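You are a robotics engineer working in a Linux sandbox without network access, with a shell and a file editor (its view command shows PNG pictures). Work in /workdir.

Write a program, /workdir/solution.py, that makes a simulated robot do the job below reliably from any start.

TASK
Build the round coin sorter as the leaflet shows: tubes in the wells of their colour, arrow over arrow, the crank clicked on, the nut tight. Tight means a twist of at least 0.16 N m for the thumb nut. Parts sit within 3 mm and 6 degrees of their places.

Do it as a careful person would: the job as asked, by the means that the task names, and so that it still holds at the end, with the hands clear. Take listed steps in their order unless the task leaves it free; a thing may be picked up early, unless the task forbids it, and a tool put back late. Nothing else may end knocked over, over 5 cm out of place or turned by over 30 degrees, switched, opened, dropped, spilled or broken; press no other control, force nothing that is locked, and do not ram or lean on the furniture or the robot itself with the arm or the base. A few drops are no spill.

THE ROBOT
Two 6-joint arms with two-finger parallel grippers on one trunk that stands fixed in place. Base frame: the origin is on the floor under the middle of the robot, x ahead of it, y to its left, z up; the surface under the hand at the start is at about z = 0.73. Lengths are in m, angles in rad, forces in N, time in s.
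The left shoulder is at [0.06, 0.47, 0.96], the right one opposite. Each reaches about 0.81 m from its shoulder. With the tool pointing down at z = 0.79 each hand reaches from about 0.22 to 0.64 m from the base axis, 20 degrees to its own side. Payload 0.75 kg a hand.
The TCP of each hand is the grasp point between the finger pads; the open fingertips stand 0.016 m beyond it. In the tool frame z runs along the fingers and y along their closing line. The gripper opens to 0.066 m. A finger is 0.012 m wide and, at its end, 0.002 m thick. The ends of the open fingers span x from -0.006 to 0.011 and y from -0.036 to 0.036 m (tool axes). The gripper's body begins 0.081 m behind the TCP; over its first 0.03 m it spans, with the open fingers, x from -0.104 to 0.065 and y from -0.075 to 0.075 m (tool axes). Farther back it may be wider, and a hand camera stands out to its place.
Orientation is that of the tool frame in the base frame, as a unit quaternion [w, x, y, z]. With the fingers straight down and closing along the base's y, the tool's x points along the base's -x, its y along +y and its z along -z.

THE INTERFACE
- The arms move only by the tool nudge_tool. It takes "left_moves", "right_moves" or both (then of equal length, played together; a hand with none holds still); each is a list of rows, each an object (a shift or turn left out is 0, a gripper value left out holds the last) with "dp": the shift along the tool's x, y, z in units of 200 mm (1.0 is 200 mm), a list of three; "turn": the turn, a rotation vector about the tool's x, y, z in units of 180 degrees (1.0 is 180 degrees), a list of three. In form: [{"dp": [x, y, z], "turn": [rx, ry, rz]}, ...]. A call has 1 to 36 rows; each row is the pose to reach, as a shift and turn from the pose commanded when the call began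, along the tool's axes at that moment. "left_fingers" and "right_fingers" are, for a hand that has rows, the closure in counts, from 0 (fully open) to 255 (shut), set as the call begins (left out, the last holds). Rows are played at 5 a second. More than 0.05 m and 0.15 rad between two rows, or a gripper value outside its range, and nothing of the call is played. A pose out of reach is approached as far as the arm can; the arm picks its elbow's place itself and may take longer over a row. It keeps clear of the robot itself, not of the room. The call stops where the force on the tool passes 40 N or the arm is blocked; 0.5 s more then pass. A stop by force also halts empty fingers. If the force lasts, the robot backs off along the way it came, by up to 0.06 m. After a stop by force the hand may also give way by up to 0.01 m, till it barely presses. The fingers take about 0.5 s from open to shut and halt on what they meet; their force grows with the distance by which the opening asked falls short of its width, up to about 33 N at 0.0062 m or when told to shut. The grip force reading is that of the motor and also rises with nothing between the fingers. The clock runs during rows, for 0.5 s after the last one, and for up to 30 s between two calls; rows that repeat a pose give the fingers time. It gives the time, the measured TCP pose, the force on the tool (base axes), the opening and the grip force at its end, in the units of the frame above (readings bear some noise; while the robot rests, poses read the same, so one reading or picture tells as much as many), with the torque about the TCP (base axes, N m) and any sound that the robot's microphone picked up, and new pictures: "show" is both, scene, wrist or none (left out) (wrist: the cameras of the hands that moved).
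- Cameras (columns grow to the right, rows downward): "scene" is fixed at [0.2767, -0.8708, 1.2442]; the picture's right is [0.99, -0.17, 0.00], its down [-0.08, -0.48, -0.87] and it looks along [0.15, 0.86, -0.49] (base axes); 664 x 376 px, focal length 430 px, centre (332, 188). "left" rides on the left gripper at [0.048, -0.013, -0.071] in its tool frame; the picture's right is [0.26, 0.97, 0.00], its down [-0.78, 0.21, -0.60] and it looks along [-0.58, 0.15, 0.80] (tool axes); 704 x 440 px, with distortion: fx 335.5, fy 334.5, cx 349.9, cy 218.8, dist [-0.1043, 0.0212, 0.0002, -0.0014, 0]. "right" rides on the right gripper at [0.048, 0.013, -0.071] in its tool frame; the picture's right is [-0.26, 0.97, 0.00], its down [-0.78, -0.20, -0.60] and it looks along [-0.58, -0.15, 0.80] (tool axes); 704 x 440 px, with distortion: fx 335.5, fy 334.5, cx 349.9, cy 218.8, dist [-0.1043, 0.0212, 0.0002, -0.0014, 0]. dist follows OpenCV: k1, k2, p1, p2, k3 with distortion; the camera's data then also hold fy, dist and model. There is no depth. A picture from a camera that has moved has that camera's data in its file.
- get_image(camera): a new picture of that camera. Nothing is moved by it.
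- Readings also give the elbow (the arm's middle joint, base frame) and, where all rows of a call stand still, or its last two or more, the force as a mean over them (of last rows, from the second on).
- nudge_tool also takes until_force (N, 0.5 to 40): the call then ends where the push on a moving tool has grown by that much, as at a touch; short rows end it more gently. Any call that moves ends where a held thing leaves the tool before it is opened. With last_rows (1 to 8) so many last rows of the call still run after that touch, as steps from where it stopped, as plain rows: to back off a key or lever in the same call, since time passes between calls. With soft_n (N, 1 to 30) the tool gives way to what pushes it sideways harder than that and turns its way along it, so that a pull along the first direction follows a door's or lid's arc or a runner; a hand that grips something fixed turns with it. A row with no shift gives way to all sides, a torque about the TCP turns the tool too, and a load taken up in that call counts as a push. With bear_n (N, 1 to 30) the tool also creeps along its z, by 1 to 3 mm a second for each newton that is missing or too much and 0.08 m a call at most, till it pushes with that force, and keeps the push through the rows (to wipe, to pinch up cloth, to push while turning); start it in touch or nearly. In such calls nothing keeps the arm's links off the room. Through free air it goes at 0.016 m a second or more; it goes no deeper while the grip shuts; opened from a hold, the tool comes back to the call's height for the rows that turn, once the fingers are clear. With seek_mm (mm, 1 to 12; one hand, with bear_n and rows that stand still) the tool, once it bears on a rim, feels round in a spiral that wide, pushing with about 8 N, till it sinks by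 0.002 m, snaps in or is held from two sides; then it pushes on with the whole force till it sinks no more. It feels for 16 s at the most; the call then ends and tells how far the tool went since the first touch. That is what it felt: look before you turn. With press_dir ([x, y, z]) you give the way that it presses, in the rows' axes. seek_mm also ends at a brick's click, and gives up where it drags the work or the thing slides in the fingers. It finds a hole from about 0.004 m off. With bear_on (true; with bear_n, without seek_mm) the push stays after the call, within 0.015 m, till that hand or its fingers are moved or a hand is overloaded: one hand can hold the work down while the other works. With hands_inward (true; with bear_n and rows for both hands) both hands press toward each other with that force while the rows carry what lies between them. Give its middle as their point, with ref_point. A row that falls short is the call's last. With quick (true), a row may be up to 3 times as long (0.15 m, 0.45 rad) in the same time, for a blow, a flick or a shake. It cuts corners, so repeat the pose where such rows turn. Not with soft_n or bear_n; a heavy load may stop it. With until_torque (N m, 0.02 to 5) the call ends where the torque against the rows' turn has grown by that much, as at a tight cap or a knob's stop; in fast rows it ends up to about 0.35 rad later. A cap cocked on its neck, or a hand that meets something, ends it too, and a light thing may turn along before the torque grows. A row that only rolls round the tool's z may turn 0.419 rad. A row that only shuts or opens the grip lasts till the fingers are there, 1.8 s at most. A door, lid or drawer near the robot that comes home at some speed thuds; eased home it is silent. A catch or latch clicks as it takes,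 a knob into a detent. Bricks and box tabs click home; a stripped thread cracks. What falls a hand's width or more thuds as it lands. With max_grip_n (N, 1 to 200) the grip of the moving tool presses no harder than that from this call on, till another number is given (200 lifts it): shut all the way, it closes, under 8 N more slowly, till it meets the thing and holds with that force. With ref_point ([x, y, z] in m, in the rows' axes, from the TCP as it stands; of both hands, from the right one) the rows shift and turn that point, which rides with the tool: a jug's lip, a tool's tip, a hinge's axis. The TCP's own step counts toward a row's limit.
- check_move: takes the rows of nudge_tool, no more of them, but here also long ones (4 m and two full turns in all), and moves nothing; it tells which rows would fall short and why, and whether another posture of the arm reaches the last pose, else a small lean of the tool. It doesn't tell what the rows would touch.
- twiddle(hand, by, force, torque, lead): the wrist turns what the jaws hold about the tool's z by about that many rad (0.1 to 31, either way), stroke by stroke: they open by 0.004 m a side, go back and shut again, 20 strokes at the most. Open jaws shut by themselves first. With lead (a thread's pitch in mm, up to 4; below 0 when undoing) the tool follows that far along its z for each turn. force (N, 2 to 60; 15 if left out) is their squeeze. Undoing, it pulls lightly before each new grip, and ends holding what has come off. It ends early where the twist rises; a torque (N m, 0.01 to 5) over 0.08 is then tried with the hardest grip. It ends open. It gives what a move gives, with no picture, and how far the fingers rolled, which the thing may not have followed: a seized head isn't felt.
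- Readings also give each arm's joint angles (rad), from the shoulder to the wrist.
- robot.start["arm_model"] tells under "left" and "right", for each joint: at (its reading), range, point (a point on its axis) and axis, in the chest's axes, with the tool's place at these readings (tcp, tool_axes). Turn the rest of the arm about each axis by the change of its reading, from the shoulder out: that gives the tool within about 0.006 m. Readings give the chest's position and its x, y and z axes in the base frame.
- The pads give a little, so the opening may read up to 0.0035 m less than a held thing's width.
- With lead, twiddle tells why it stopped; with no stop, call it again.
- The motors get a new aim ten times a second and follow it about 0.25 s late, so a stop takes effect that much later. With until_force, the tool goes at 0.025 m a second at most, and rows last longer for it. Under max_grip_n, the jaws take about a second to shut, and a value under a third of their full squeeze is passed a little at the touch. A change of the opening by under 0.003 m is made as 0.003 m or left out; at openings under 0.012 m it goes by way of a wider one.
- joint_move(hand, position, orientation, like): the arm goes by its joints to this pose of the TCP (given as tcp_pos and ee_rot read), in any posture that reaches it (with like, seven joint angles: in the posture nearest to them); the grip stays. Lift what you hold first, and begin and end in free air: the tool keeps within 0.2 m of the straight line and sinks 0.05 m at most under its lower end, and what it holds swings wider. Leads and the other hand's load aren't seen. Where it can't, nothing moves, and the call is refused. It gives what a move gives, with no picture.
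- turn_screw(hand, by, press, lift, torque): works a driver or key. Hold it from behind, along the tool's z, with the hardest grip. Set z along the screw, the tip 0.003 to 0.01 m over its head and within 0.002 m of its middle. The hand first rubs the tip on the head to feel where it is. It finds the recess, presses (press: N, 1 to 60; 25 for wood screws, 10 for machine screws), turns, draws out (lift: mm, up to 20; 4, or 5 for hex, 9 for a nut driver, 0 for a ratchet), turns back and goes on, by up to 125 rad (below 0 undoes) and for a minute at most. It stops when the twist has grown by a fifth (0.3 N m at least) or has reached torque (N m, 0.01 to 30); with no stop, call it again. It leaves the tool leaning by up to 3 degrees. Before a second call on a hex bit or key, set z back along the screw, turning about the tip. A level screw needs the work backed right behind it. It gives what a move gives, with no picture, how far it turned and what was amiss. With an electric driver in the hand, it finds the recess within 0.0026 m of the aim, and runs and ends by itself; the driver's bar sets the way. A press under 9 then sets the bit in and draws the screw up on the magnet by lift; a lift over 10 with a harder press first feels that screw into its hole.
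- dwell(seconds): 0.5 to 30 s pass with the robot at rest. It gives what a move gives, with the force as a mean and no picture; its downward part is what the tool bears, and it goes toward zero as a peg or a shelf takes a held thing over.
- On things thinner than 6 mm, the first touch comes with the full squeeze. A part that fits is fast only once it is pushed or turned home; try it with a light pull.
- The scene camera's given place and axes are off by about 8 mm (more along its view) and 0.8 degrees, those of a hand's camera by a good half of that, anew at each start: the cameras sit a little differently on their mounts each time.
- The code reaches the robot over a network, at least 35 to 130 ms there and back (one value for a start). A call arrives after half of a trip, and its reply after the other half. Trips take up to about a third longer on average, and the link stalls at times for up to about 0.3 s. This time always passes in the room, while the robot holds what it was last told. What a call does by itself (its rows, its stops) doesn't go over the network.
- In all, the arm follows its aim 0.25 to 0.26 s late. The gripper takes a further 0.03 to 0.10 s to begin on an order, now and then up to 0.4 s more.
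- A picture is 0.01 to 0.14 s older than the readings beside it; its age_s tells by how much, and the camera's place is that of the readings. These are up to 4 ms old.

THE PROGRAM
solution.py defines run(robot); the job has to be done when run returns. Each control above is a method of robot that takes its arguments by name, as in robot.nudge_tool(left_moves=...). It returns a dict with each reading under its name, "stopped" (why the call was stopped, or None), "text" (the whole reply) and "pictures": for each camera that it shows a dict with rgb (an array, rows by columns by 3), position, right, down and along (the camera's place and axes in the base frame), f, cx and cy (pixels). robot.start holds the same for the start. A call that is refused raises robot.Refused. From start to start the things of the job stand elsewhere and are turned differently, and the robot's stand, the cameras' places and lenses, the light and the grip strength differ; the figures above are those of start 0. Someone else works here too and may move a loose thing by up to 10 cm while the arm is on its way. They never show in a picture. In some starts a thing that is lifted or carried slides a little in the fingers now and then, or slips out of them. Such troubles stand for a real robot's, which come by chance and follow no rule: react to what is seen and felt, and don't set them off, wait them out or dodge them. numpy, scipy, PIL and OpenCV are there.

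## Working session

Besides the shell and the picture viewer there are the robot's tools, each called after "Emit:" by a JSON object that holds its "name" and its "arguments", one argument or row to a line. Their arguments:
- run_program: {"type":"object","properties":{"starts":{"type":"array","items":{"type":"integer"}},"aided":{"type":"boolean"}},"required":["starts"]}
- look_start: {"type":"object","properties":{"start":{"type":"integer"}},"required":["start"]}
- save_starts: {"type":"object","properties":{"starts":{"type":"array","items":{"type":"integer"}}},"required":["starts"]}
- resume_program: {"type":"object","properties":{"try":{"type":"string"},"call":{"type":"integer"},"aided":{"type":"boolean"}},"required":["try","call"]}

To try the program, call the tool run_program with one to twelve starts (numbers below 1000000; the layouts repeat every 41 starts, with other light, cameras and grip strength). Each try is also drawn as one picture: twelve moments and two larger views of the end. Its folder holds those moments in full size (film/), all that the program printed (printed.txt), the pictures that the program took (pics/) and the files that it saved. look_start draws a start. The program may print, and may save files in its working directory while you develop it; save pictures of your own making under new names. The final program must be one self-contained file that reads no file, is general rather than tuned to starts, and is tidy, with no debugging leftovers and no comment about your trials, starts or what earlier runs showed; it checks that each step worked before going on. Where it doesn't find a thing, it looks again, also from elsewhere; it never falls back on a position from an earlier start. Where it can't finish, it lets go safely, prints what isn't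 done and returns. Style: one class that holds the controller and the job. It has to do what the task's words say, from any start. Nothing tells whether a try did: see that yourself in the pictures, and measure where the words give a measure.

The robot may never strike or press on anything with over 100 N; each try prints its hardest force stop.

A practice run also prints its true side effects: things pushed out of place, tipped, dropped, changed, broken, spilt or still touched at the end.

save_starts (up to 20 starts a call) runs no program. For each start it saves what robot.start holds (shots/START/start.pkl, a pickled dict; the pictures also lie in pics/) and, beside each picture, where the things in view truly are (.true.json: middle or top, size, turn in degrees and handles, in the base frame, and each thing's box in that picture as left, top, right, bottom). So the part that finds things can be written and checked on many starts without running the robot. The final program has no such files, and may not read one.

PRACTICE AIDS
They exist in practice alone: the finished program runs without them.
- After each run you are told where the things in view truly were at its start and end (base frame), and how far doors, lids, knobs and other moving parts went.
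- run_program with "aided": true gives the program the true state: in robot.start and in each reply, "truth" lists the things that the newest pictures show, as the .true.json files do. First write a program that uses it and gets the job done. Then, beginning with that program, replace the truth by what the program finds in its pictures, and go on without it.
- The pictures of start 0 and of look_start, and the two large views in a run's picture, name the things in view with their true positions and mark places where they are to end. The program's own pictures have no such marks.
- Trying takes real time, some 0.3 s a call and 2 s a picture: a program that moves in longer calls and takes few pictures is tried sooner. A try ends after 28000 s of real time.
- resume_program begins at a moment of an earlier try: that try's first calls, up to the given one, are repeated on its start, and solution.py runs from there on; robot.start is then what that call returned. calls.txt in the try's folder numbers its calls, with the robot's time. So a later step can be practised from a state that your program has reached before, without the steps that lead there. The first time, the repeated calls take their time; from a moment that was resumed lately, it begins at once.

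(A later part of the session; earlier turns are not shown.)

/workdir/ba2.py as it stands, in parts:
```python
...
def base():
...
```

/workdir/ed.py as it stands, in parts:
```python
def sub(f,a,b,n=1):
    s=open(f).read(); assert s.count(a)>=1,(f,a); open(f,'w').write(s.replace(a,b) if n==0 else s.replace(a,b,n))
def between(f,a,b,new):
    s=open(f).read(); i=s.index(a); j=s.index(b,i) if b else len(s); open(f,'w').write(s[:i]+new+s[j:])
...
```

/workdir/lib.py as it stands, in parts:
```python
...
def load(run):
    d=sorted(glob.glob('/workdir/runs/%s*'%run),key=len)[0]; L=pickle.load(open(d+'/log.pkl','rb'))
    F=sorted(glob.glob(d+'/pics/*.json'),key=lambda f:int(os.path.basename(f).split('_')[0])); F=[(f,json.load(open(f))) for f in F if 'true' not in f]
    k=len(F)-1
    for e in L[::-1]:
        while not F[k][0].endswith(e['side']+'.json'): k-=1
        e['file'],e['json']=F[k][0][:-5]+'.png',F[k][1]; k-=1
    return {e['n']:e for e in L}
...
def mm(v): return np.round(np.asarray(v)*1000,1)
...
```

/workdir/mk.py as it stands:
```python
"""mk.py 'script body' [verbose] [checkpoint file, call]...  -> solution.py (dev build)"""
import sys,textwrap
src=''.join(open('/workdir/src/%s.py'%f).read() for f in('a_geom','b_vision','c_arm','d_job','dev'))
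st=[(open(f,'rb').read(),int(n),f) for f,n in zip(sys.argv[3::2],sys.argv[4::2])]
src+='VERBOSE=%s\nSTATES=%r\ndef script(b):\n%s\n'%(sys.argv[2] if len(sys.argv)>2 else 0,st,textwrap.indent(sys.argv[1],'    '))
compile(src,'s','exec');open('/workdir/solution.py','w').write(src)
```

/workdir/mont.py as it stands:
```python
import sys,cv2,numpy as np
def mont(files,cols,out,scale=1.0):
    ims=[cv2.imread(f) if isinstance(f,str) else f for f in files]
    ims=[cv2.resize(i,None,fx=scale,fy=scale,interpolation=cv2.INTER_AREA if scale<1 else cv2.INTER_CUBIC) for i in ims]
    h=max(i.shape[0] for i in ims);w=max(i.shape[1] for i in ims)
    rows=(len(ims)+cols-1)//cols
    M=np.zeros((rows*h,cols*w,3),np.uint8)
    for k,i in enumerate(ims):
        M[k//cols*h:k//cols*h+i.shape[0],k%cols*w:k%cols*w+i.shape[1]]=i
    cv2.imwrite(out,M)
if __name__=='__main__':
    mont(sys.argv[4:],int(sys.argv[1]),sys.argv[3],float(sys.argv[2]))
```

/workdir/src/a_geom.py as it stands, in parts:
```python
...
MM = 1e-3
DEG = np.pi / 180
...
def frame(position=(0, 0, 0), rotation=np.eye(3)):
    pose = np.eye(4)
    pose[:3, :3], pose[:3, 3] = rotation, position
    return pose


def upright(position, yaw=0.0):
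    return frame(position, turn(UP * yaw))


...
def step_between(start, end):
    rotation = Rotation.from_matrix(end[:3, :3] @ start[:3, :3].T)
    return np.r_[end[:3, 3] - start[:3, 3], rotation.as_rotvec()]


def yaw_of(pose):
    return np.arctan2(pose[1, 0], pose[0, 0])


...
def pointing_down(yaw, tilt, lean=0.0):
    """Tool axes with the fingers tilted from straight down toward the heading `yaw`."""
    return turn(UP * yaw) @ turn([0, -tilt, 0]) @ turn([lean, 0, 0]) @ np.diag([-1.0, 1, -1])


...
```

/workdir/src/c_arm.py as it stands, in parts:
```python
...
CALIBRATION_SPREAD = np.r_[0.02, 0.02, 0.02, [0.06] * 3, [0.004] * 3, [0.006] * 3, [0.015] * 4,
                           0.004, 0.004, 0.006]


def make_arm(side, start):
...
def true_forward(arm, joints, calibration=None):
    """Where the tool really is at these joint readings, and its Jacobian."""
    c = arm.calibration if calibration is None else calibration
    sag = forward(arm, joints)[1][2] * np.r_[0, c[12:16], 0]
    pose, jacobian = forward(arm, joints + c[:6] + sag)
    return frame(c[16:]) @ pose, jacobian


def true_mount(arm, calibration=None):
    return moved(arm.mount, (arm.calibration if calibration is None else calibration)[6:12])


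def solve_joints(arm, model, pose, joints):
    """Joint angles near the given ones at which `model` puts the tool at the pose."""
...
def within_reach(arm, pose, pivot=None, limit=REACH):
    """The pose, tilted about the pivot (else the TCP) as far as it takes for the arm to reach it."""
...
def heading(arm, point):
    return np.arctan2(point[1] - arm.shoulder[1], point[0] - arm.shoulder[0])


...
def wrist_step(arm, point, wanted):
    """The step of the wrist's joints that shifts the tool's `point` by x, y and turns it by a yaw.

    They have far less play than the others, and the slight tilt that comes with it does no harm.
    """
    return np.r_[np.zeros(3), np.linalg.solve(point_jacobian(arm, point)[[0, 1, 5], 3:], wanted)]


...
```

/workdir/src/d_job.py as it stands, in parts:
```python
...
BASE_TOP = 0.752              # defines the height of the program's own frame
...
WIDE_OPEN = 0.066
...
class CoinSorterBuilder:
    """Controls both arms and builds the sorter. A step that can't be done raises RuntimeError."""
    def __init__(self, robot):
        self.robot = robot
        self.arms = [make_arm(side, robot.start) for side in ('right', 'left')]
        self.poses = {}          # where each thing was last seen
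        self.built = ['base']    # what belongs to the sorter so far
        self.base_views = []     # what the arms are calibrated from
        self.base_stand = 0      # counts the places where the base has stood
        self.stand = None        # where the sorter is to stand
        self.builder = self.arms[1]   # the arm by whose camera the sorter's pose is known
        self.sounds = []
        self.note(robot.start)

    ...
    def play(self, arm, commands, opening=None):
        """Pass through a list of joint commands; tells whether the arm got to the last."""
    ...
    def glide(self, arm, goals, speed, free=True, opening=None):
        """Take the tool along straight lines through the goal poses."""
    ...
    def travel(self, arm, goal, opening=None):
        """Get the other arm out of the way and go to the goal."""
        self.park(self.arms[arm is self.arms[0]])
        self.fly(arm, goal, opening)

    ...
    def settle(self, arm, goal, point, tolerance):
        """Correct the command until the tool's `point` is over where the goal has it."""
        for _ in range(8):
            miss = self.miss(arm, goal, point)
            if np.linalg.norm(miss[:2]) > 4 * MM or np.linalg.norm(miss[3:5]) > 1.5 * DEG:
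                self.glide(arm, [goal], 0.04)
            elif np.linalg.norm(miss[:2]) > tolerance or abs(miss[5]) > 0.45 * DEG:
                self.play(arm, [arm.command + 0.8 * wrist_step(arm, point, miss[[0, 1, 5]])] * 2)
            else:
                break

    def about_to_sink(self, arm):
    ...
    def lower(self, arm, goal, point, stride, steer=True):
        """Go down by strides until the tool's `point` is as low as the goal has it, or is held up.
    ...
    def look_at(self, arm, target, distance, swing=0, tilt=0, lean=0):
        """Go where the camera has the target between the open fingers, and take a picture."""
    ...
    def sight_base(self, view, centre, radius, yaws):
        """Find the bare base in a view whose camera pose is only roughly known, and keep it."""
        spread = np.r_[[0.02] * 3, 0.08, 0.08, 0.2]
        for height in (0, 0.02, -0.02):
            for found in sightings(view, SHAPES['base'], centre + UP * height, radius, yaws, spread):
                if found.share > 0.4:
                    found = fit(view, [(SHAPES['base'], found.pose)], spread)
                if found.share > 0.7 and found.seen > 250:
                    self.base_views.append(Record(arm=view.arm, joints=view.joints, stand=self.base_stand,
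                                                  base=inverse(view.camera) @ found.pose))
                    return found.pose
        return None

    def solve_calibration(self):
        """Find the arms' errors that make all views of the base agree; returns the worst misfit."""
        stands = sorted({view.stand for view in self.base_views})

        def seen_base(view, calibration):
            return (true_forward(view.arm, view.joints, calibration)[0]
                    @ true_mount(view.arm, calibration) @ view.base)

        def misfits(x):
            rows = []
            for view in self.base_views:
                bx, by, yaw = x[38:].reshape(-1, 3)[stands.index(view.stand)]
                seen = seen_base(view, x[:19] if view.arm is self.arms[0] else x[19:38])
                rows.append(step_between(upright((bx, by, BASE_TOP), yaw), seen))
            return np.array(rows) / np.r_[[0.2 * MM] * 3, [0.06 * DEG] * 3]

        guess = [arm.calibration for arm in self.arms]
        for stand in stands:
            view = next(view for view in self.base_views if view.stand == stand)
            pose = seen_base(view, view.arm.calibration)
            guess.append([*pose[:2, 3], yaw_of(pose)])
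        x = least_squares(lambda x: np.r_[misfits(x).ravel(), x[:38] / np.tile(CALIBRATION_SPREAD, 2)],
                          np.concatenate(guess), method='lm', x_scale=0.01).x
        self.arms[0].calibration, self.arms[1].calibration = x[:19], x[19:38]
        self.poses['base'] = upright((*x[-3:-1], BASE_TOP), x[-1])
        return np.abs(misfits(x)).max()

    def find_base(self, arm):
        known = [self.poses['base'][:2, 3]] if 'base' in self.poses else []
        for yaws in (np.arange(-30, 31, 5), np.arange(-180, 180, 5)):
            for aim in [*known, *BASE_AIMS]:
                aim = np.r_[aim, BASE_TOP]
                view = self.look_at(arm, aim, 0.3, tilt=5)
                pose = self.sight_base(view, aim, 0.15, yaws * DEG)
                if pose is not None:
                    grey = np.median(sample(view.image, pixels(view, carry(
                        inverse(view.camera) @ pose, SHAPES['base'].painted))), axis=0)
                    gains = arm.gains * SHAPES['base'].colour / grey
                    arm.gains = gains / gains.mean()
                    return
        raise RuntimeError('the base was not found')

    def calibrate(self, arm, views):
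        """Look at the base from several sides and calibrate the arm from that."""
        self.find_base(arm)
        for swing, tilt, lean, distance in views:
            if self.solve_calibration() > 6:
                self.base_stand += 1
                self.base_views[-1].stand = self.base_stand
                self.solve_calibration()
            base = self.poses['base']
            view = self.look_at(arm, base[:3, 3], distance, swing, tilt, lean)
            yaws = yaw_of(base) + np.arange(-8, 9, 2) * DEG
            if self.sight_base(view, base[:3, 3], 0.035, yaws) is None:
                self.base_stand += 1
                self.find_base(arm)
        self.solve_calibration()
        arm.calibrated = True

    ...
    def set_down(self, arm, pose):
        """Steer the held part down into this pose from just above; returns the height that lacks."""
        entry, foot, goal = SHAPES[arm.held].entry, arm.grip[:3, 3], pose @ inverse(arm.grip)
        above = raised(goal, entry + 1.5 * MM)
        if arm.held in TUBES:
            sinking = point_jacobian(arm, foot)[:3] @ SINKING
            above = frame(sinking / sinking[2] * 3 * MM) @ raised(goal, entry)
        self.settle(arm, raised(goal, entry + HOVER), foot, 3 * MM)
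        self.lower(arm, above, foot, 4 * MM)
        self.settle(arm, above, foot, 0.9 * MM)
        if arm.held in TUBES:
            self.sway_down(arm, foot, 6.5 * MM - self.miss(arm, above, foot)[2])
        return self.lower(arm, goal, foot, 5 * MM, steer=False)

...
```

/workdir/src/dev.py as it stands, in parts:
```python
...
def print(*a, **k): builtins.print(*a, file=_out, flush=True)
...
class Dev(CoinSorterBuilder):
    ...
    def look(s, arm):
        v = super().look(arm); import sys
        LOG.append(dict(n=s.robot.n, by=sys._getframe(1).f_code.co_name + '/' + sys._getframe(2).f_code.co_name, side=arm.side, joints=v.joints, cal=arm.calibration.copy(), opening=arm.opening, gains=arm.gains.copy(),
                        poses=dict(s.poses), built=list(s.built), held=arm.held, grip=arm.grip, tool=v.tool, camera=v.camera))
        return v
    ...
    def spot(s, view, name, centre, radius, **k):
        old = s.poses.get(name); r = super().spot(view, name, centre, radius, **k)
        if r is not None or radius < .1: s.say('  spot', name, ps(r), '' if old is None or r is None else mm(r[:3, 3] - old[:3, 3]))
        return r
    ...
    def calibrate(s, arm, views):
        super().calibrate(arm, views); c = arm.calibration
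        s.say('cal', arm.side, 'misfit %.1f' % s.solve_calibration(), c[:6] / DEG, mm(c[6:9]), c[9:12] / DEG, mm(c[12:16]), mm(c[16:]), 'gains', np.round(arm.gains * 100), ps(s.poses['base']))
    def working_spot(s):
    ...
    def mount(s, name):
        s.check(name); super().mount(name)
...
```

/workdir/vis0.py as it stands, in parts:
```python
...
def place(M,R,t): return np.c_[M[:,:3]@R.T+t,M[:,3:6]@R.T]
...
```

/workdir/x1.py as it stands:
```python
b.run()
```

```bash
cd /workdir && cat > t20.py <<'E'
from lib import *
exec(compile(open('/workdir/src/d_job.py').read(),'d','exec'))
st=pickle.load(open('runs/027_start17/ck_end.pkl','rb'))
start=pickle.load(open('runs/027_start17/start.pkl','rb'))
print(np.array(start['arm_model']['right']['range']))
L=load('027_start17')
b=CoinSorterBuilder.__new__(CoinSorterBuilder); vars(b).update(st)
arm=b.arms[0]
print('friction',mm(arm.friction)); print(arm.calibration*1000); print(b.poses['base'])
print([v.stand for v in b.base_views])
for n in (62,64,66): print(n,L[n]['joints'])
arm.joints=L[66]['joints']
def follow(arm,path,free=True,opening=None):
    for p in path[::4]+path[-1:]: print(p, mm(true_forward(arm,p)[0][:3,3]))
    raise SystemExit
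b.follow=follow; b.park=lambda a:None
b.look_at(arm,b.poses['base'][:3,3],0.17,-70,0,0)
E
python3 t20.py; cat runs/028_start17/log.txt | cut -c1-200 | head
```

```text
[[-3.05  3.05]
 [-1.82  1.22]
 [ 0.    0.  ]
 [ 0.03  3.11]
 [-3.05  3.05]
 [-1.83  2.2 ]
 [-3.05  3.05]]
friction [[-0.1  0.8 -1.4  0.6 -0.5 -2.1]
 [-0.4  1.7 -3.4  1.   0.6  0.7]]
[  0.     9.83 -23.65  56.55  52.81   7.73   0.69   1.99  -4.96  -6.94  -8.57  -0.11   9.47 -25.43 -12.88  22.66   0.     0.    -3.06]
[[ 1.    0.06  0.    0.32]
 [-0.06  1.    0.   -0.  ]
 [ 0.    0.    1.    0.75]
 [ 0.    0.    0.    1.  ]]
[0, 0, 0, 1, 1, 2, 3, 4, 5, 5, 7, 8, 9]
62 [ 1.13  0.27  1.59 -0.06  1.15  0.05]
64 [ 0.88  0.63  1.39  0.31  1.13 -0.63]
66 [ 1.04  0.69  1.27 -0.06  1.14 -1.26]
[ 1.04  0.66  1.25 -0.06  1.19 -1.26] [322.4 -25.8 858. ]
[ 1.04  0.67  1.24 -0.06  1.19 -1.07] [320.6 -23.1 858. ]
[ 1.05  0.68  1.22 -0.06  1.2  -0.68] [316.8 -17.7 858. ]
[ 1.07  0.69  1.19 -0.06  1.21 -0.08] [310.9  -9.4 858. ]
[ 1.09  0.71  1.16 -0.06  1.23  0.54] [304.8  -0.7 858. ]
[ 1.1   0.73  1.14 -0.06  1.24  0.99] [300.4   5.5 858. ]
[ 1.11  0.73  1.12 -0.06  1.24  1.22] [298.2   8.7 858. ]
[ 1.11  0.76  1.15 -0.06  1.19  1.25] [297.8   9.2 835.6]
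resumed runs/027_start17/ck_end.pkl
[66 143] [ 103.7   69.3  127.1   -5.6  114.  -125.7]
36 [111.2  75.8 114.5  -5.6 118.9 125.3] [111.   76.4 114.2  -5.8 119.5 125.1] t: 151.3
left_tcp_pos: [0.3225, 0.3963, 1.0009]
left_ee_rot: [-0.016, 0.104, 0.994, -0.009]
left_contact_force: [-0.8, 0.2, 0.3]
left_wrist_torque: [0.01, -0.01, 0.04]
left_opening: 0.0659
left_grasp_force: 0.1
left_joint angles: [0.257, -0.244, 0.0, 2.033, 0.023, 1.382, 0.042]
```

View /workdir/runs/027_start17/film.png

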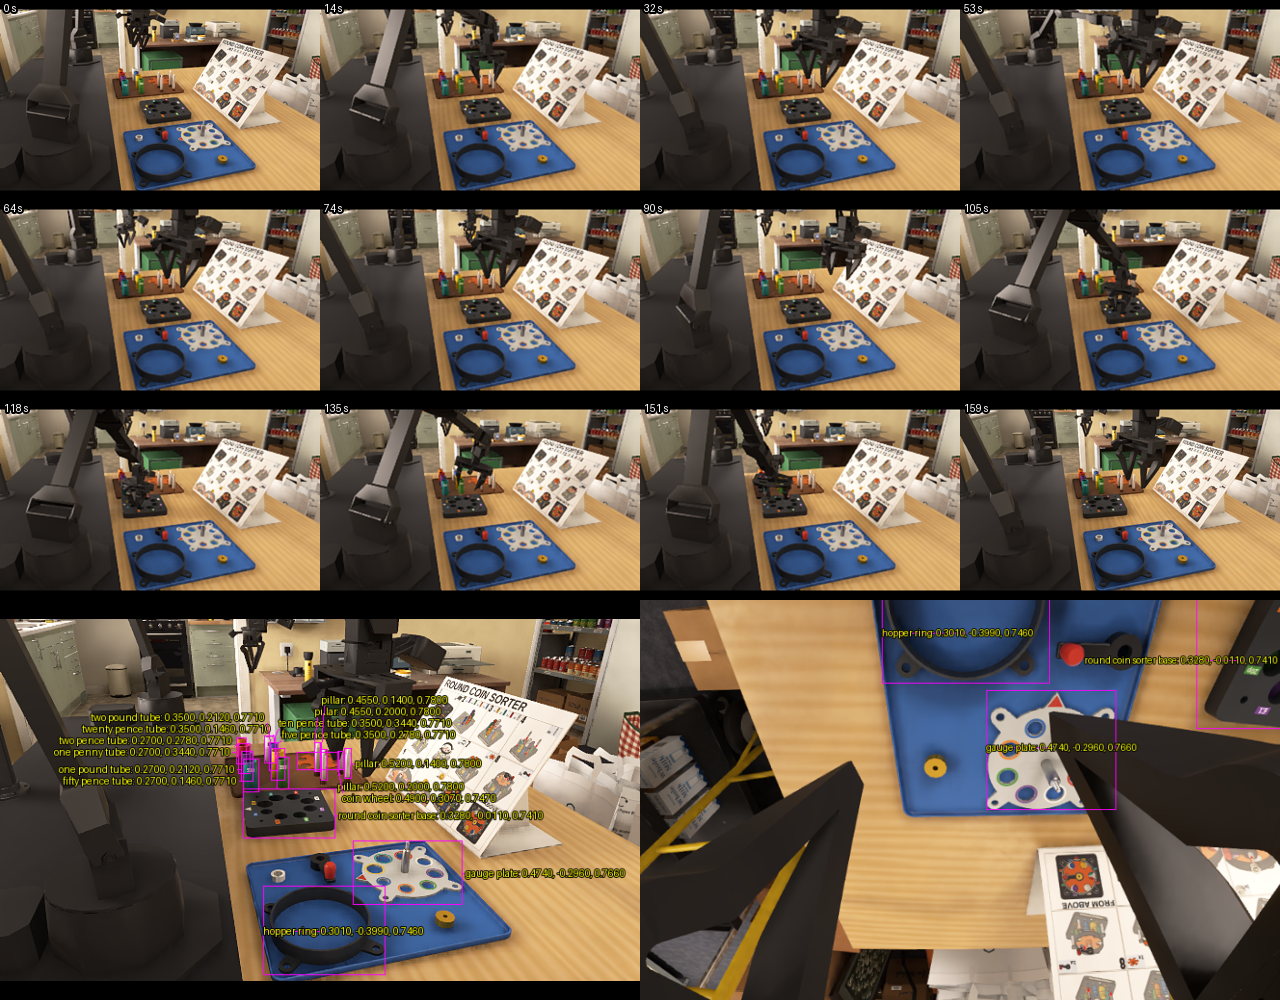

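```bash
cd /workdir && sed -i 's/0.17,-70,0,0/0.16,0,32,0/' t20.py && python3 t20.py | tail -9; ls runs/027_start17/film
```

```text
62 [ 1.13  0.27  1.59 -0.06  1.15  0.05]
64 [ 0.88  0.63  1.39  0.31  1.13 -0.63]
66 [ 1.04  0.69  1.27 -0.06  1.14 -1.26]
[ 1.04  0.66  1.25 -0.06  1.19 -1.26] [322.4 -25.8 858. ]
[ 1.02  0.58  1.41  0.01  1.02 -1.08] [315.  -29.4 858. ]
[ 1.03  0.41  1.75  0.1   0.61 -0.64] [298.1 -37.8 858. ]
[ 1.08  0.32  1.96 -0.01  0.3  -0.13] [285.4 -44.1 858. ]
[ 1.09  0.42  2.02 -0.14  0.1   0.09] [282.9 -45.4 807. ]
[ 1.09  0.42  2.02 -0.14  0.1   0.09] [282.9 -45.4 807. ]
00_0s.png
01_14s.png
02_32s.png
03_53s.png
04_64s.png
05_74s.png
06_90s.png
07_105s.png
08_118s.png
09_135s.png
10_151s.png
11_159s.png
```

```bash
cd /workdir && cat ed.py && cat > e1.py <<'E'
from ed import *
between(D, "    def solve_calibration(self):", "    def find_base(self, arm):", '''    def fit_calibration(self, moves):
        """Find the errors of both arms and the base's places with which its views agree best.

        `moves` holds the numbers of the views that show the base in a new place.
        """
        def seen_base(view, calibration):
            return (true_forward(view.arm, view.joints, calibration)[0]
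                    @ true_mount(view.arm, calibration) @ view.base)

        def misfits(x):
            rows = []
            for number, view in enumerate(self.base_views):
                bx, by, yaw = x[38:].reshape(-1, 3)[sum(move <= number for move in moves) - 1]
                seen = seen_base(view, x[:19] if view.arm is self.arms[0] else x[19:38])
                rows.append(step_between(upright((bx, by, BASE_TOP), yaw), seen) / VIEW_SPREAD)
            return np.concatenate([*rows, x[:38] / np.tile(CALIBRATION_SPREAD, 2)])

        guess = [arm.calibration for arm in self.arms]
        for view in (self.base_views[move] for move in sorted(moves)):
            pose = seen_base(view, view.arm.calibration)
            guess.append([*pose[:2, 3], yaw_of(pose)])
        return least_squares(misfits, np.concatenate(guess), method='lm', x_scale=0.01, ftol=1e-4)

    def solve_calibration(self):
        """Calibrate the arms from the views of the base; someone may have moved it between two."""
        best, count = self.fit_calibration(self.base_moves), len(self.base_views)
        if np.abs(best.fun).max() > 6:
            fits = {move: self.fit_calibration(self.base_moves | {move})
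                    for move in range(max(count - 4, 0), count)}
            move = min(fits, key=lambda move: fits[move].cost)
            if fits[move].cost < best.cost / 3:
                self.base_moves.add(move)
                best = fits[move]
        self.arms[0].calibration, self.arms[1].calibration = best.x[:19], best.x[19:38]
        self.poses['base'] = upright((*best.x[-3:-1], BASE_TOP), best.x[-1])

''')
sub(D, '''        self.base_stand = 0      # counts the places where the base has stood
''', '''        self.base_moves = {0}    # the numbers of the views that show the base in a new place
''')
sub(D, '''Record(arm=view.arm, joints=view.joints, stand=self.base_stand,
''', '''Record(arm=view.arm, joints=view.joints,
''')
sub(D, '''            if self.solve_calibration() > 6:
                self.base_stand += 1
                self.base_views[-1].stand = self.base_stand
                self.solve_calibration()
''', '''            self.solve_calibration()
''')
sub(D, '''                self.base_stand += 1
                self.find_base(arm)''', '''                self.base_moves.add(len(self.base_views))
                self.find_base(arm)''')
sub(D, '''        self.base_stand += 1
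        for arm''', '''        self.base_moves.add(len(self.base_views))
        for arm''')
sub(C, '''                           0.004, 0.004, 0.006]
''', '''                           0.004, 0.004, 0.006]
VIEW_SPREAD = np.r_[[0.2 * MM] * 3, [0.06 * DEG] * 3]   # how exactly one view tells the base's pose
''')
E
python3 e1.py
cat > t21.py <<'E'
from lib import *
exec(compile(open('/workdir/src/d_job.py').read(),'d','exec'))
import copy
for run in sys.argv[1:]:
  st=pickle.load(open('runs/%s/ck_end.pkl'%run,'rb'))
  V=st['base_views']; print(run,len(V),[v.stand for v in V])
  for inj,d in ((None,0),(1,.025),(3,.012),(5,.03),(7,.02)):
    b=CoinSorterBuilder.__new__(CoinSorterBuilder); b.arms=st['arms']; b.poses={}
    if inj is None: cal=[a.calibration.copy() for a in b.arms]
    for a in b.arms: a.calibration=np.zeros(19)
    b.base_views=[];b.base_moves={0};t=time.time();out=[]
    for i,v in enumerate(V[:22 if inj is None else 10]):
        v=copy.copy(v)
        if inj is not None and i>=inj: v.base=v.base@upright((d*.6,d*.8,0),0.02)
        if i==10: b.base_moves.add(10)
        b.base_views.append(v); b.solve_calibration(); f=b.fit_calibration(b.base_moves); out.append('%.0f/%.0f'%(f.cost,np.abs(f.fun).max()))
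    print(' ',inj,sorted(b.base_moves),' '.join(out),'%.0fs'%(time.time()-t))
E
timeout 550 python3 t21.py 026_start17 027_start18 027_start14
```

```text
def sub(f,a,b,n=1):
    s=open(f).read(); assert s.count(a)>=1,(f,a); open(f,'w').write(s.replace(a,b) if n==0 else s.replace(a,b,n))
def between(f,a,b,new):
    s=open(f).read(); i=s.index(a); j=s.index(b,i) if b else len(s); open(f,'w').write(s[:i]+new+s[j:])
A,B,C,D,V='src/a_geom.py','src/b_vision.py','src/c_arm.py','src/d_job.py','src/dev.py'
026_start17 22 [0, 0, 0, 1, 1, 2, 3, 4, 5, 5, 7, 8, 9, 10, 11, 11, 12, 13, 14, 15, 16, 16]
  None [0, 2, 10] 1/1 4/1 60/5 31/3 80/5 81/5 83/5 94/5 94/5 95/5 103/5 119/6 165/7 210/6 248/7 270/7 289/8 309/8 318/8 328/8 333/8 340/8 52s
  1 [0, 1] 1/1 64/5 10/2 83/5 94/6 96/6 98/6 108/6 108/6 110/6 14s
  3 [0, 2, 3] 1/1 4/1 60/5 90/6 9/2 10/2 12/2 22/3 23/2 24/2 7s
  5 [0, 2] 1/1 4/1 60/5 31/3 80/5 84/5 86/5 97/5 97/5 98/5 5s
  7 [0, 2, 7] 1/1 4/1 60/5 31/3 80/5 81/5 83/5 86/5 90/5 92/5 7s
027_start18 22 [0, 0, 0, 0, 0, 0, 0, 0, 0, 0, 1, 1, 1, 1, 1, 1, 1, 1, 1, 1, 1, 1]
  None [0, 10] 0/1 1/1 2/1 2/1 3/1 4/1 6/1 6/1 9/1 11/1 12/1 13/1 14/1 15/1 16/1 18/1 23/2 25/2 30/2 36/3 40/3 46/3 18s
  1 [0, 1] 0/1 1/1 1/1 1/1 2/1 3/1 5/1 5/1 8/1 10/1 5s
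  3 [0, 3] 0/1 1/1 2/1 2/1 3/1 4/1 5/1 6/1 9/1 11/1 5s
  5 [0] 0/1 1/1 2/1 2/1 3/1 8/2 11/2 12/2 15/2 17/2 4s
  7 [0, 7] 0/1 1/1 2/1 2/1 3/1 4/1 6/1 6/1 6/1 10/1 7s
027_start14 22 [0, 0, 0, 0, 0, 0, 0, 0, 0, 0, 1, 1, 1, 1, 1, 1, 1, 1, 1, 1, 1, 1]
  None [0, 10] 0/0 3/2 7/1 9/2 11/2 12/2 13/2 15/2 16/2 18/2 19/2 20/2 25/3 26/3 29/3 33/3 35/3 38/3 41/3 44/3 47/3 48/3 20s
  1 [0, 1] 0/0 2/2 4/1 7/2 8/2 9/2 11/2 13/2 14/2 16/2 5s
  3 [0, 3] 0/0 3/2 7/1 9/2 10/2 11/2 13/2 15/2 16/2 17/2 6s
  5 [0] 0/0 3/2 7/1 9/2 11/2 17/3 18/3 23/2 24/2 25/2 5s
  7 [0, 7] 0/0 3/2 7/1 9/2 11/2 12/2 13/2 14/2 16/2 17/2 7s
```

```bash
cd /workdir && cat > e2.py <<'E'
from ed import *
between(D, "    def look_at(self,", "    def spot(self,", '''    def look_at(self, arm, target, distance, swing=0, tilt=0, lean=0):
        """Go where the camera has the target between the open fingers, and take a picture.

        The hand tilts less than asked where that would bring it into line with the forearm.
        """
        eye = arm.mount[:3, 3]
        sight = np.array([10, 0, 16]) * MM - eye
        for tilt in range(tilt, -1, -4):
            axes = pointing_down(heading(arm, target) + swing * DEG, tilt * DEG, lean * DEG)
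            pose = frame(target - axes @ (eye + distance * sight / np.linalg.norm(sight)), axes)
            if solve_joints(arm, true_forward, pose, arm.joints)[4] > 0.3:
                break
        self.travel(arm, within_reach(arm, pose, np.asarray(target)), WIDE_OPEN)
        return self.look(arm)

''')
E
python3 e2.py; sed -i 's/^print(\[v.stand.*//' t20.py; python3 t20.py | tail -4; grep -n "stand" src/dev.py; sed -n '/checkpoint thumb nut/,$p' runs/027_start14/log.txt | cut -c1-210 | head -70
```

```text
[ 1.03  0.59  1.39 -0.    1.04 -1.03] [314.8 -28.4 858. ]
[ 1.04  0.44  1.68  0.04  0.7  -0.49] [298.1 -34.2 858. ]
[ 1.08  0.37  1.83 -0.05  0.5  -0.03] [287.9 -37.8 858. ]
[ 1.09  0.45  1.87 -0.08  0.36  0.03] [286.8 -38.2 813.8]
[521 956] == checkpoint thumb nut
[521 956]   plan thumb nut right yaw 45 tilt 0 stretch 0.452 0.575
[523 962]   spot thumb nut [ 507.3 -418.   733. ] y-30.6 l0.0 [-1.7 -1.1 -1.3]
[523 962]   plan thumb nut right yaw 45 tilt 0 stretch 0.450 0.575
[524 964]    settle 0 [0.8 0.2 1. ] [-0.1 -0.2 -0. ]
[526 966]    lower (0.015,) [-0.5 -0.4  0.7] [-0.1 -0.1 -0. ] off [-1.7  3.7 -6.6  1.  -0.3 -6.1] [1.7, 1.3, 5.0] 0.0389
[526 966]    settle 0 [-0.5 -0.4  0.7] [-0.1 -0.1 -0. ]
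[527 968]   grasp thumb nut True 26.3 27.4
[530 976]   grip n61 s0.87 d[-0.2 -0.8  0.4] r[ 0.5  0.3 -0.4]
[530 976]   sorter n574 s0.60 d[-0.7  0.2 -0.1] r[-0.2 -0.  -0.1] 
[531 977]    settle 1 [-0.4 -1.2 -6.2] [-1.1  0.3 -0.1]
[533 979]    lower (0.004,) [ 0.4  0.1 -3. ] [-0.9  0.1  0.1] off [ -0.5 -10.5   0.7   3.7  -2.9  -0.6] [-0.3, -1.8, 1.9] 0.0263
[533 979]    settle 0 [ 0.4  0.1 -3. ] [-0.9  0.1  0.1]
[534 987]    lower (0.005,) [-2.1 -1.6  0.5] [-1.8  1.1  0. ] off [-0.  -9.5 -9.2 -3.1 -2.  -0.3] [-8.3, -14.4, -2.0] 0.0263
[535 987]   grip n61 s0.98 d[-0.2 -0.   0.2] r[-0.4 -1.8  0.1]
[535 987]   sorter n512 s0.35 d[-1.2 -1.8 -0.2] r[-0.2 -0.1  0.3] NOT THERE
Traceback (most recent call last):
  File "solution.py", line 1461, in build
    try: super().build()
         ~~~~~~~~~~~~~^^
  File "solution.py", line 1335, in build
    self.mount(name)
    ~~~~~~~~~~^^^^^^
  File "solution.py", line 1464, in mount
    s.check(name); super().mount(name)
                   ~~~~~~~~~~~~~^^^^^^
  File "solution.py", line 1308, in mount
    if self.fit_part(name):
       ~~~~~~~~~~~~~^^^^^^
  File "solution.py", line 1298, in fit_part
    self.insert(arm, name)
    ~~~~~~~~~~~^^^^^^^^^^^
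  File "solution.py", line 1194, in insert
    hidden = self.find_sorter() < 4 * MM
             ~~~~~~~~~~~~~~~~^^
  File "solution.py", line 1445, in find_sorter
    r = super().find_sorter(*a); s.say('  FIND sorter', mm(r), ps(s.poses['base']), fs(LASTFIT[0])); return r
  File "solution.py", line 1071, in find_sorter
    raise RuntimeError('the sorter was not found')
RuntimeError: the sorter was not found
Not done: the sorter was not found. Parts not in place: thumb nut.
[559 1036]    settle 8 [ 9.4  1.8 18.4] [ 0.3 -2.4 -0.1]
[561 1039]    lower (0.004,) [ 4.3  0.5 28.8] [-0.  -1.5  0. ] off [-7.3 33.  18.  -1.1 20.1 -0.5] [15.1, 3.8, 23.3] 0.0229
   !! stopped 562 stopped in row 6 (right hand): the force on the tool passed its limit at 40 N (the readings are from after the stop); the commanded pose is now the measured one
   !! stopped 564 stopped in row 6 (right hand): the force on the tool passed its limit at 40 N (the readings are from after the stop); the commanded pose is now the measured one
   !! stopped 566 stopped in row 6 (right hand): the force on the tool passed its limit at 47 N (the readings are from after the stop); the commanded pose is now the measured one
   !! stopped 568 stopped in row 6 (right hand): the force on the tool passed its limit at 42 N (the readings are from after the stop); the commanded pose is now the measured one
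   !! stopped 570 stopped in row 6 (right hand): the force on the tool passed its limit at 48 N (the readings are from after the stop); the commanded pose is now the measured one
   !! stopped 572 stopped in row 6 (right hand): the force on the tool passed its limit at 41 N (the readings are from after the stop); the commanded pose is now the measured one
   !! stopped 574 stopped in row 6 (right hand): the force on the tool passed its limit at 45 N (the readings are from after the stop); the commanded pose is now the measured one
   !! stopped 576 stopped in row 6 (right hand): the force on the tool passed its limit at 40 N (the readings are from after the stop); the commanded pose is now the measured one
[577 1060]    settle 16 [10.4  0.9 29.1] [ 0.2 -3.2 -0.5]
   !! stopped 578 stopped in row 30 (right hand): the force on the tool passed its limit at 42 N (the readings are from after the stop); the commanded pose is now the measured one
[581 1069]    lower (0.005,) [17.9  1.3 40.8] [ 0.3 -3.5 -0.8] off [ -1.5  31.6  -1.8  -1.9 -19.1  -1.4] [-21.0, -2.4, 26.0] 0.0226
[584 1076] == checkpoint end
```

```bash
cd /workdir && cat > e3.py <<'E'
from ed import *
sub(D, '''        for _ in range(8):
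            miss = self.miss(arm, goal, point)
            if np.linalg.norm(miss[:2]) > 4 * MM or np.linalg.norm(miss[3:5]) > 1.5 * DEG:
                self.glide(arm, [goal], 0.04)
            elif np.linalg.norm(miss[:2]) > tolerance or abs(miss[5]) > 0.45 * DEG:
                self.play(arm, [arm.command + 0.8 * wrist_step(arm, point, miss[[0, 1, 5]])] * 2)
            else:
                break
''', '''        for _ in range(8):
            miss, going = self.miss(arm, goal, point), False
            if np.linalg.norm(miss[:2]) > 4 * MM or np.linalg.norm(miss[3:5]) > 1.5 * DEG:
                going = self.glide(arm, [goal], 0.04)
            elif np.linalg.norm(miss[:2]) > tolerance or abs(miss[5]) > 0.45 * DEG:
                going = self.play(arm, [arm.command + 0.8 * wrist_step(arm, point, miss[[0, 1, 5]])] * 2)
            if not going:
                break
''')
sub(D, '''        self.lower(arm, above, foot, 4 * MM)
        self.settle(arm, above, foot, 0.9 * MM)
''', '''        if self.lower(arm, above, foot, 4 * MM) > 5 * MM:
            return -self.miss(arm, goal, foot)[2]
        self.settle(arm, above, foot, 0.9 * MM)
''')
E
python3 e3.py; python3 mk.py "$(cat x1.py)" 1
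```

```text
(no output)
```

Emit:
{"name": "run_program", "arguments": {
  "starts": [14,17,19,50]
}}

```text
start 14: the program ran to its end; ended at 25 s after 13 calls; force stops 0; side effects: none; picture: runs/029_start14/film.png
truly, at the start (base frame, m): round coin sorter base middle [0.439, -0.033, 0.741], turned -83.0 degrees; five pence tube middle [0.4, 0.328, 0.771], turned -90.0 degrees; one penny tube middle [0.32, 0.394, 0.771], turned -90.0 degrees; twenty pence tube middle [0.4, 0.196, 0.771], turned -90.0 degrees; one pound tube middle [0.32, 0.262, 0.771], turned -90.0 degrees; ten pence tube middle [0.4, 0.394, 0.771], turned -90.0 degrees; two pence tube middle [0.32, 0.328, 0.771], turned -90.0 degrees; fifty pence tube middle [0.32, 0.196, 0.771], turned -90.0 degrees; two pound tube middle [0.4, 0.262, 0.771], turned -90.0 degrees; pillar middle [0.505, 0.25, 0.78], turned -90.0 degrees; pillar middle [0.57, 0.25, 0.78], turned -90.0 degrees; pillar middle [0.505, 0.19, 0.78], turned -90.0 degrees; pillar middle [0.57, 0.19, 0.78], turned -90.0 degrees; gauge plate middle [0.506, -0.276, 0.766], turned -90.0 degrees; hopper ring middle [0.331, -0.377, 0.746], turned -90.0 degrees; coin wheel middle [0.54, 0.357, 0.747], turned -90.0 degrees
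truly, at the end (base frame, m): round coin sorter base middle [0.439, -0.033, 0.741], turned -83.0 degrees; five pence tube middle [0.4, 0.328, 0.771], turned -90.0 degrees; one penny tube middle [0.32, 0.394, 0.771], turned -90.0 degrees; twenty pence tube middle [0.4, 0.196, 0.771], turned -90.0 degrees; one pound tube middle [0.32, 0.262, 0.771], turned -90.0 degrees; ten pence tube middle [0.4, 0.394, 0.771], turned -90.0 degrees; two pence tube middle [0.32, 0.328, 0.771], turned -90.0 degrees; fifty pence tube middle [0.32, 0.196, 0.771], turned -90.0 degrees; two pound tube middle [0.4, 0.262, 0.771], turned -90.0 degrees; pillar middle [0.505, 0.25, 0.78], turned -90.0 degrees; pillar middle [0.57, 0.25, 0.78], turned -90.0 degrees; pillar middle [0.505, 0.19, 0.78], turned -90.0 degrees; pillar middle [0.57, 0.19, 0.78], turned -90.0 degrees; gauge plate middle [0.506, -0.276, 0.766], turned -90.0 degrees; hopper ring middle [0.331, -0.377, 0.746], turned -90.0 degrees; coin wheel middle [0.54, 0.357, 0.747], turned -90.0 degrees
FAILED TypeError('must be real number, not NoneType')
FAILED TypeError('must be real number, not NoneType')
real 27 s built 1

start 17: the program ran to its end; ended at 25 s after 13 calls; force stops 0; side effects: none; picture: runs/029_start17/film.png
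truly, at the start (base frame, m): round coin sorter base middle [0.407, -0.073, 0.741], turned -89.0 degrees; five pence tube middle [0.35, 0.278, 0.771], turned -90.0 degrees; one penny tube middle [0.27, 0.344, 0.771], turned -90.0 degrees; twenty pence tube middle [0.35, 0.146, 0.771], turned -90.0 degrees; one pound tube middle [0.27, 0.212, 0.771], turned -90.0 degrees; ten pence tube middle [0.35, 0.344, 0.771], turned -90.0 degrees; two pence tube middle [0.27, 0.278, 0.771], turned -90.0 degrees; fifty pence tube middle [0.27, 0.146, 0.771], turned -90.0 degrees; two pound tube middle [0.35, 0.212, 0.771], turned -90.0 degrees; pillar middle [0.455, 0.2, 0.78], turned -90.0 degrees; pillar middle [0.52, 0.2, 0.78], turned -90.0 degrees; pillar middle [0.455, 0.14, 0.78], turned -90.0 degrees; pillar middle [0.52, 0.14, 0.78], turned -90.0 degrees; gauge plate middle [0.474, -0.296, 0.766], turned -90.0 degrees; hopper ring middle [0.301, -0.399, 0.746], turned -90.0 degrees; coin wheel middle [0.49, 0.307, 0.747], turned -90.0 degrees
truly, at the end (base frame, m): round coin sorter base middle [0.407, -0.073, 0.741], turned -89.0 degrees; five pence tube middle [0.35, 0.278, 0.771], turned -90.0 degrees; one penny tube middle [0.27, 0.344, 0.771], turned -90.0 degrees; twenty pence tube middle [0.35, 0.146, 0.771], turned -90.0 degrees; one pound tube middle [0.27, 0.212, 0.771], turned -90.0 degrees; ten pence tube middle [0.35, 0.344, 0.771], turned -90.0 degrees; two pence tube middle [0.27, 0.278, 0.771], turned -90.0 degrees; fifty pence tube middle [0.27, 0.146, 0.771], turned -90.0 degrees; two pound tube middle [0.35, 0.212, 0.771], turned -90.0 degrees; pillar middle [0.455, 0.2, 0.78], turned -90.0 degrees; pillar middle [0.52, 0.2, 0.78], turned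 -90.0 degrees; pillar middle [0.455, 0.14, 0.78], turned -90.0 degrees; pillar middle [0.52, 0.14, 0.78], turned -90.0 degrees; gauge plate middle [0.474, -0.296, 0.766], turned -90.0 degrees; hopper ring middle [0.301, -0.399, 0.746], turned -90.0 degrees; coin wheel middle [0.49, 0.307, 0.747], turned -90.0 degrees
FAILED TypeError('must be real number, not NoneType')
FAILED TypeError('must be real number, not NoneType')
real 26 s built 1

start 19: the program ran to its end; ended at 24 s after 13 calls; force stops 0; side effects: none; picture: runs/029_start19/film.png
truly, at the start (base frame, m): round coin sorter base middle [0.47, 0.001, 0.741], turned -91.0 degrees; five pence tube middle [0.4, 0.378, 0.771], turned -90.0 degrees; one penny tube middle [0.32, 0.444, 0.771], turned -90.0 degrees; twenty pence tube middle [0.4, 0.246, 0.771], turned -90.0 degrees; one pound tube middle [0.32, 0.312, 0.771], turned -90.0 degrees; ten pence tube middle [0.4, 0.444, 0.771], turned -90.0 degrees; two pence tube middle [0.32, 0.378, 0.771], turned -90.0 degrees; fifty pence tube middle [0.32, 0.246, 0.771], turned -90.0 degrees; two pound tube middle [0.4, 0.312, 0.771], turned -90.0 degrees; pillar middle [0.505, 0.3, 0.78], turned -90.0 degrees; pillar middle [0.57, 0.3, 0.78], turned -90.0 degrees; pillar middle [0.505, 0.24, 0.78], turned -90.0 degrees; pillar middle [0.57, 0.24, 0.78], turned -90.0 degrees; gauge plate middle [0.515, -0.225, 0.766], turned -93.0 degrees; hopper ring middle [0.336, -0.318, 0.746], turned -93.0 degrees; coin wheel middle [0.54, 0.407, 0.747], turned -90.0 degrees
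truly, at the end (base frame, m): round coin sorter base middle [0.47, 0.001, 0.741], turned -91.0 degrees; five pence tube middle [0.4, 0.378, 0.771], turned -90.0 degrees; one penny tube middle [0.32, 0.444, 0.771], turned -90.0 degrees; twenty pence tube middle [0.4, 0.246, 0.771], turned -90.0 degrees; ten pence tube middle [0.4, 0.444, 0.771], turned -90.0 degrees; fifty pence tube middle [0.32, 0.246, 0.771], turned -90.0 degrees; two pound tube middle [0.4, 0.312, 0.771], turned -90.0 degrees; pillar middle [0.505, 0.3, 0.78], turned -90.0 degrees; pillar middle [0.57, 0.3, 0.78], turned -90.0 degrees; pillar middle [0.505, 0.24, 0.78], turned -90.0 degrees; pillar middle [0.57, 0.24, 0.78], turned -90.0 degrees; gauge plate middle [0.515, -0.225, 0.766], turned -93.0 degrees; hopper ring middle [0.336, -0.318, 0.746], turned -93.0 degrees; coin wheel middle [0.54, 0.407, 0.747], turned -90.0 degrees; collar middle [0.309, -0.174, 0.739], turned -93.0 degrees; crank middle [0.388, -0.184, 0.754], turned -93.0 degrees
FAILED TypeError('must be real number, not NoneType')
FAILED TypeError('must be real number, not NoneType')
real 26 s built 1

start 50: the program ran to its end; ended at 24 s after 13 calls; force stops 0; side effects: none; picture: runs/029_start50/film.png
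truly, at the start (base frame, m): round coin sorter base middle [0.491, 0.061, 0.741], turned -89.0 degrees; five pence tube middle [0.45, 0.428, 0.771], turned -90.0 degrees; one penny tube middle [0.37, 0.494, 0.771], turned -90.0 degrees; twenty pence tube middle [0.45, 0.296, 0.771], turned -90.0 degrees; one pound tube middle [0.37, 0.362, 0.771], turned -90.0 degrees; ten pence tube middle [0.45, 0.494, 0.771], turned -90.0 degrees; two pence tube middle [0.37, 0.428, 0.771], turned -90.0 degrees; fifty pence tube middle [0.37, 0.296, 0.771], turned -90.0 degrees; two pound tube middle [0.45, 0.362, 0.771], turned -90.0 degrees; pillar middle [0.555, 0.35, 0.78], turned -90.0 degrees; pillar middle [0.62, 0.35, 0.78], turned -90.0 degrees; pillar middle [0.555, 0.29, 0.78], turned -90.0 degrees; pillar middle [0.62, 0.29, 0.78], turned -90.0 degrees; gauge plate middle [0.56, -0.189, 0.766], turned -92.0 degrees; hopper ring middle [0.383, -0.285, 0.746], turned -92.0 degrees; coin wheel middle [0.59, 0.457, 0.747], turned -90.0 degrees
truly, at the end (base frame, m): round coin sorter base middle [0.491, 0.061, 0.741], turned -89.0 degrees; five pence tube middle [0.45, 0.428, 0.771], turned -90.0 degrees; one penny tube middle [0.37, 0.494, 0.771], turned -90.0 degrees; twenty pence tube middle [0.45, 0.296, 0.771], turned -90.0 degrees; one pound tube middle [0.37, 0.362, 0.771], turned -90.0 degrees; ten pence tube middle [0.45, 0.494, 0.771], turned -90.0 degrees; two pence tube middle [0.37, 0.428, 0.771], turned -90.0 degrees; fifty pence tube middle [0.37, 0.296, 0.771], turned -90.0 degrees; two pound tube middle [0.45, 0.362, 0.771], turned -90.0 degrees; pillar middle [0.555, 0.35, 0.78], turned -90.0 degrees; pillar middle [0.62, 0.35, 0.78], turned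 -90.0 degrees; pillar middle [0.555, 0.29, 0.78], turned -90.0 degrees; pillar middle [0.62, 0.29, 0.78], turned -90.0 degrees; gauge plate middle [0.56, -0.189, 0.766], turned -92.0 degrees; hopper ring middle [0.383, -0.285, 0.746], turned -92.0 degrees; coin wheel middle [0.59, 0.457, 0.747], turned -90.0 degrees
FAILED TypeError('must be real number, not NoneType')
FAILED TypeError('must be real number, not NoneType')
real 28 s built 1
```

```bash
cd /workdir && python3 - <<'E'
from ed import *
sub(V,"'misfit %.1f' % s.solve_calibration()","'misfit %.1f' % np.abs(s.fit_calibration(s.base_moves).fun).max(), s.base_moves")
E
python3 mk.py "$(cat x1.py)" 1
```

```text
(no output)
```

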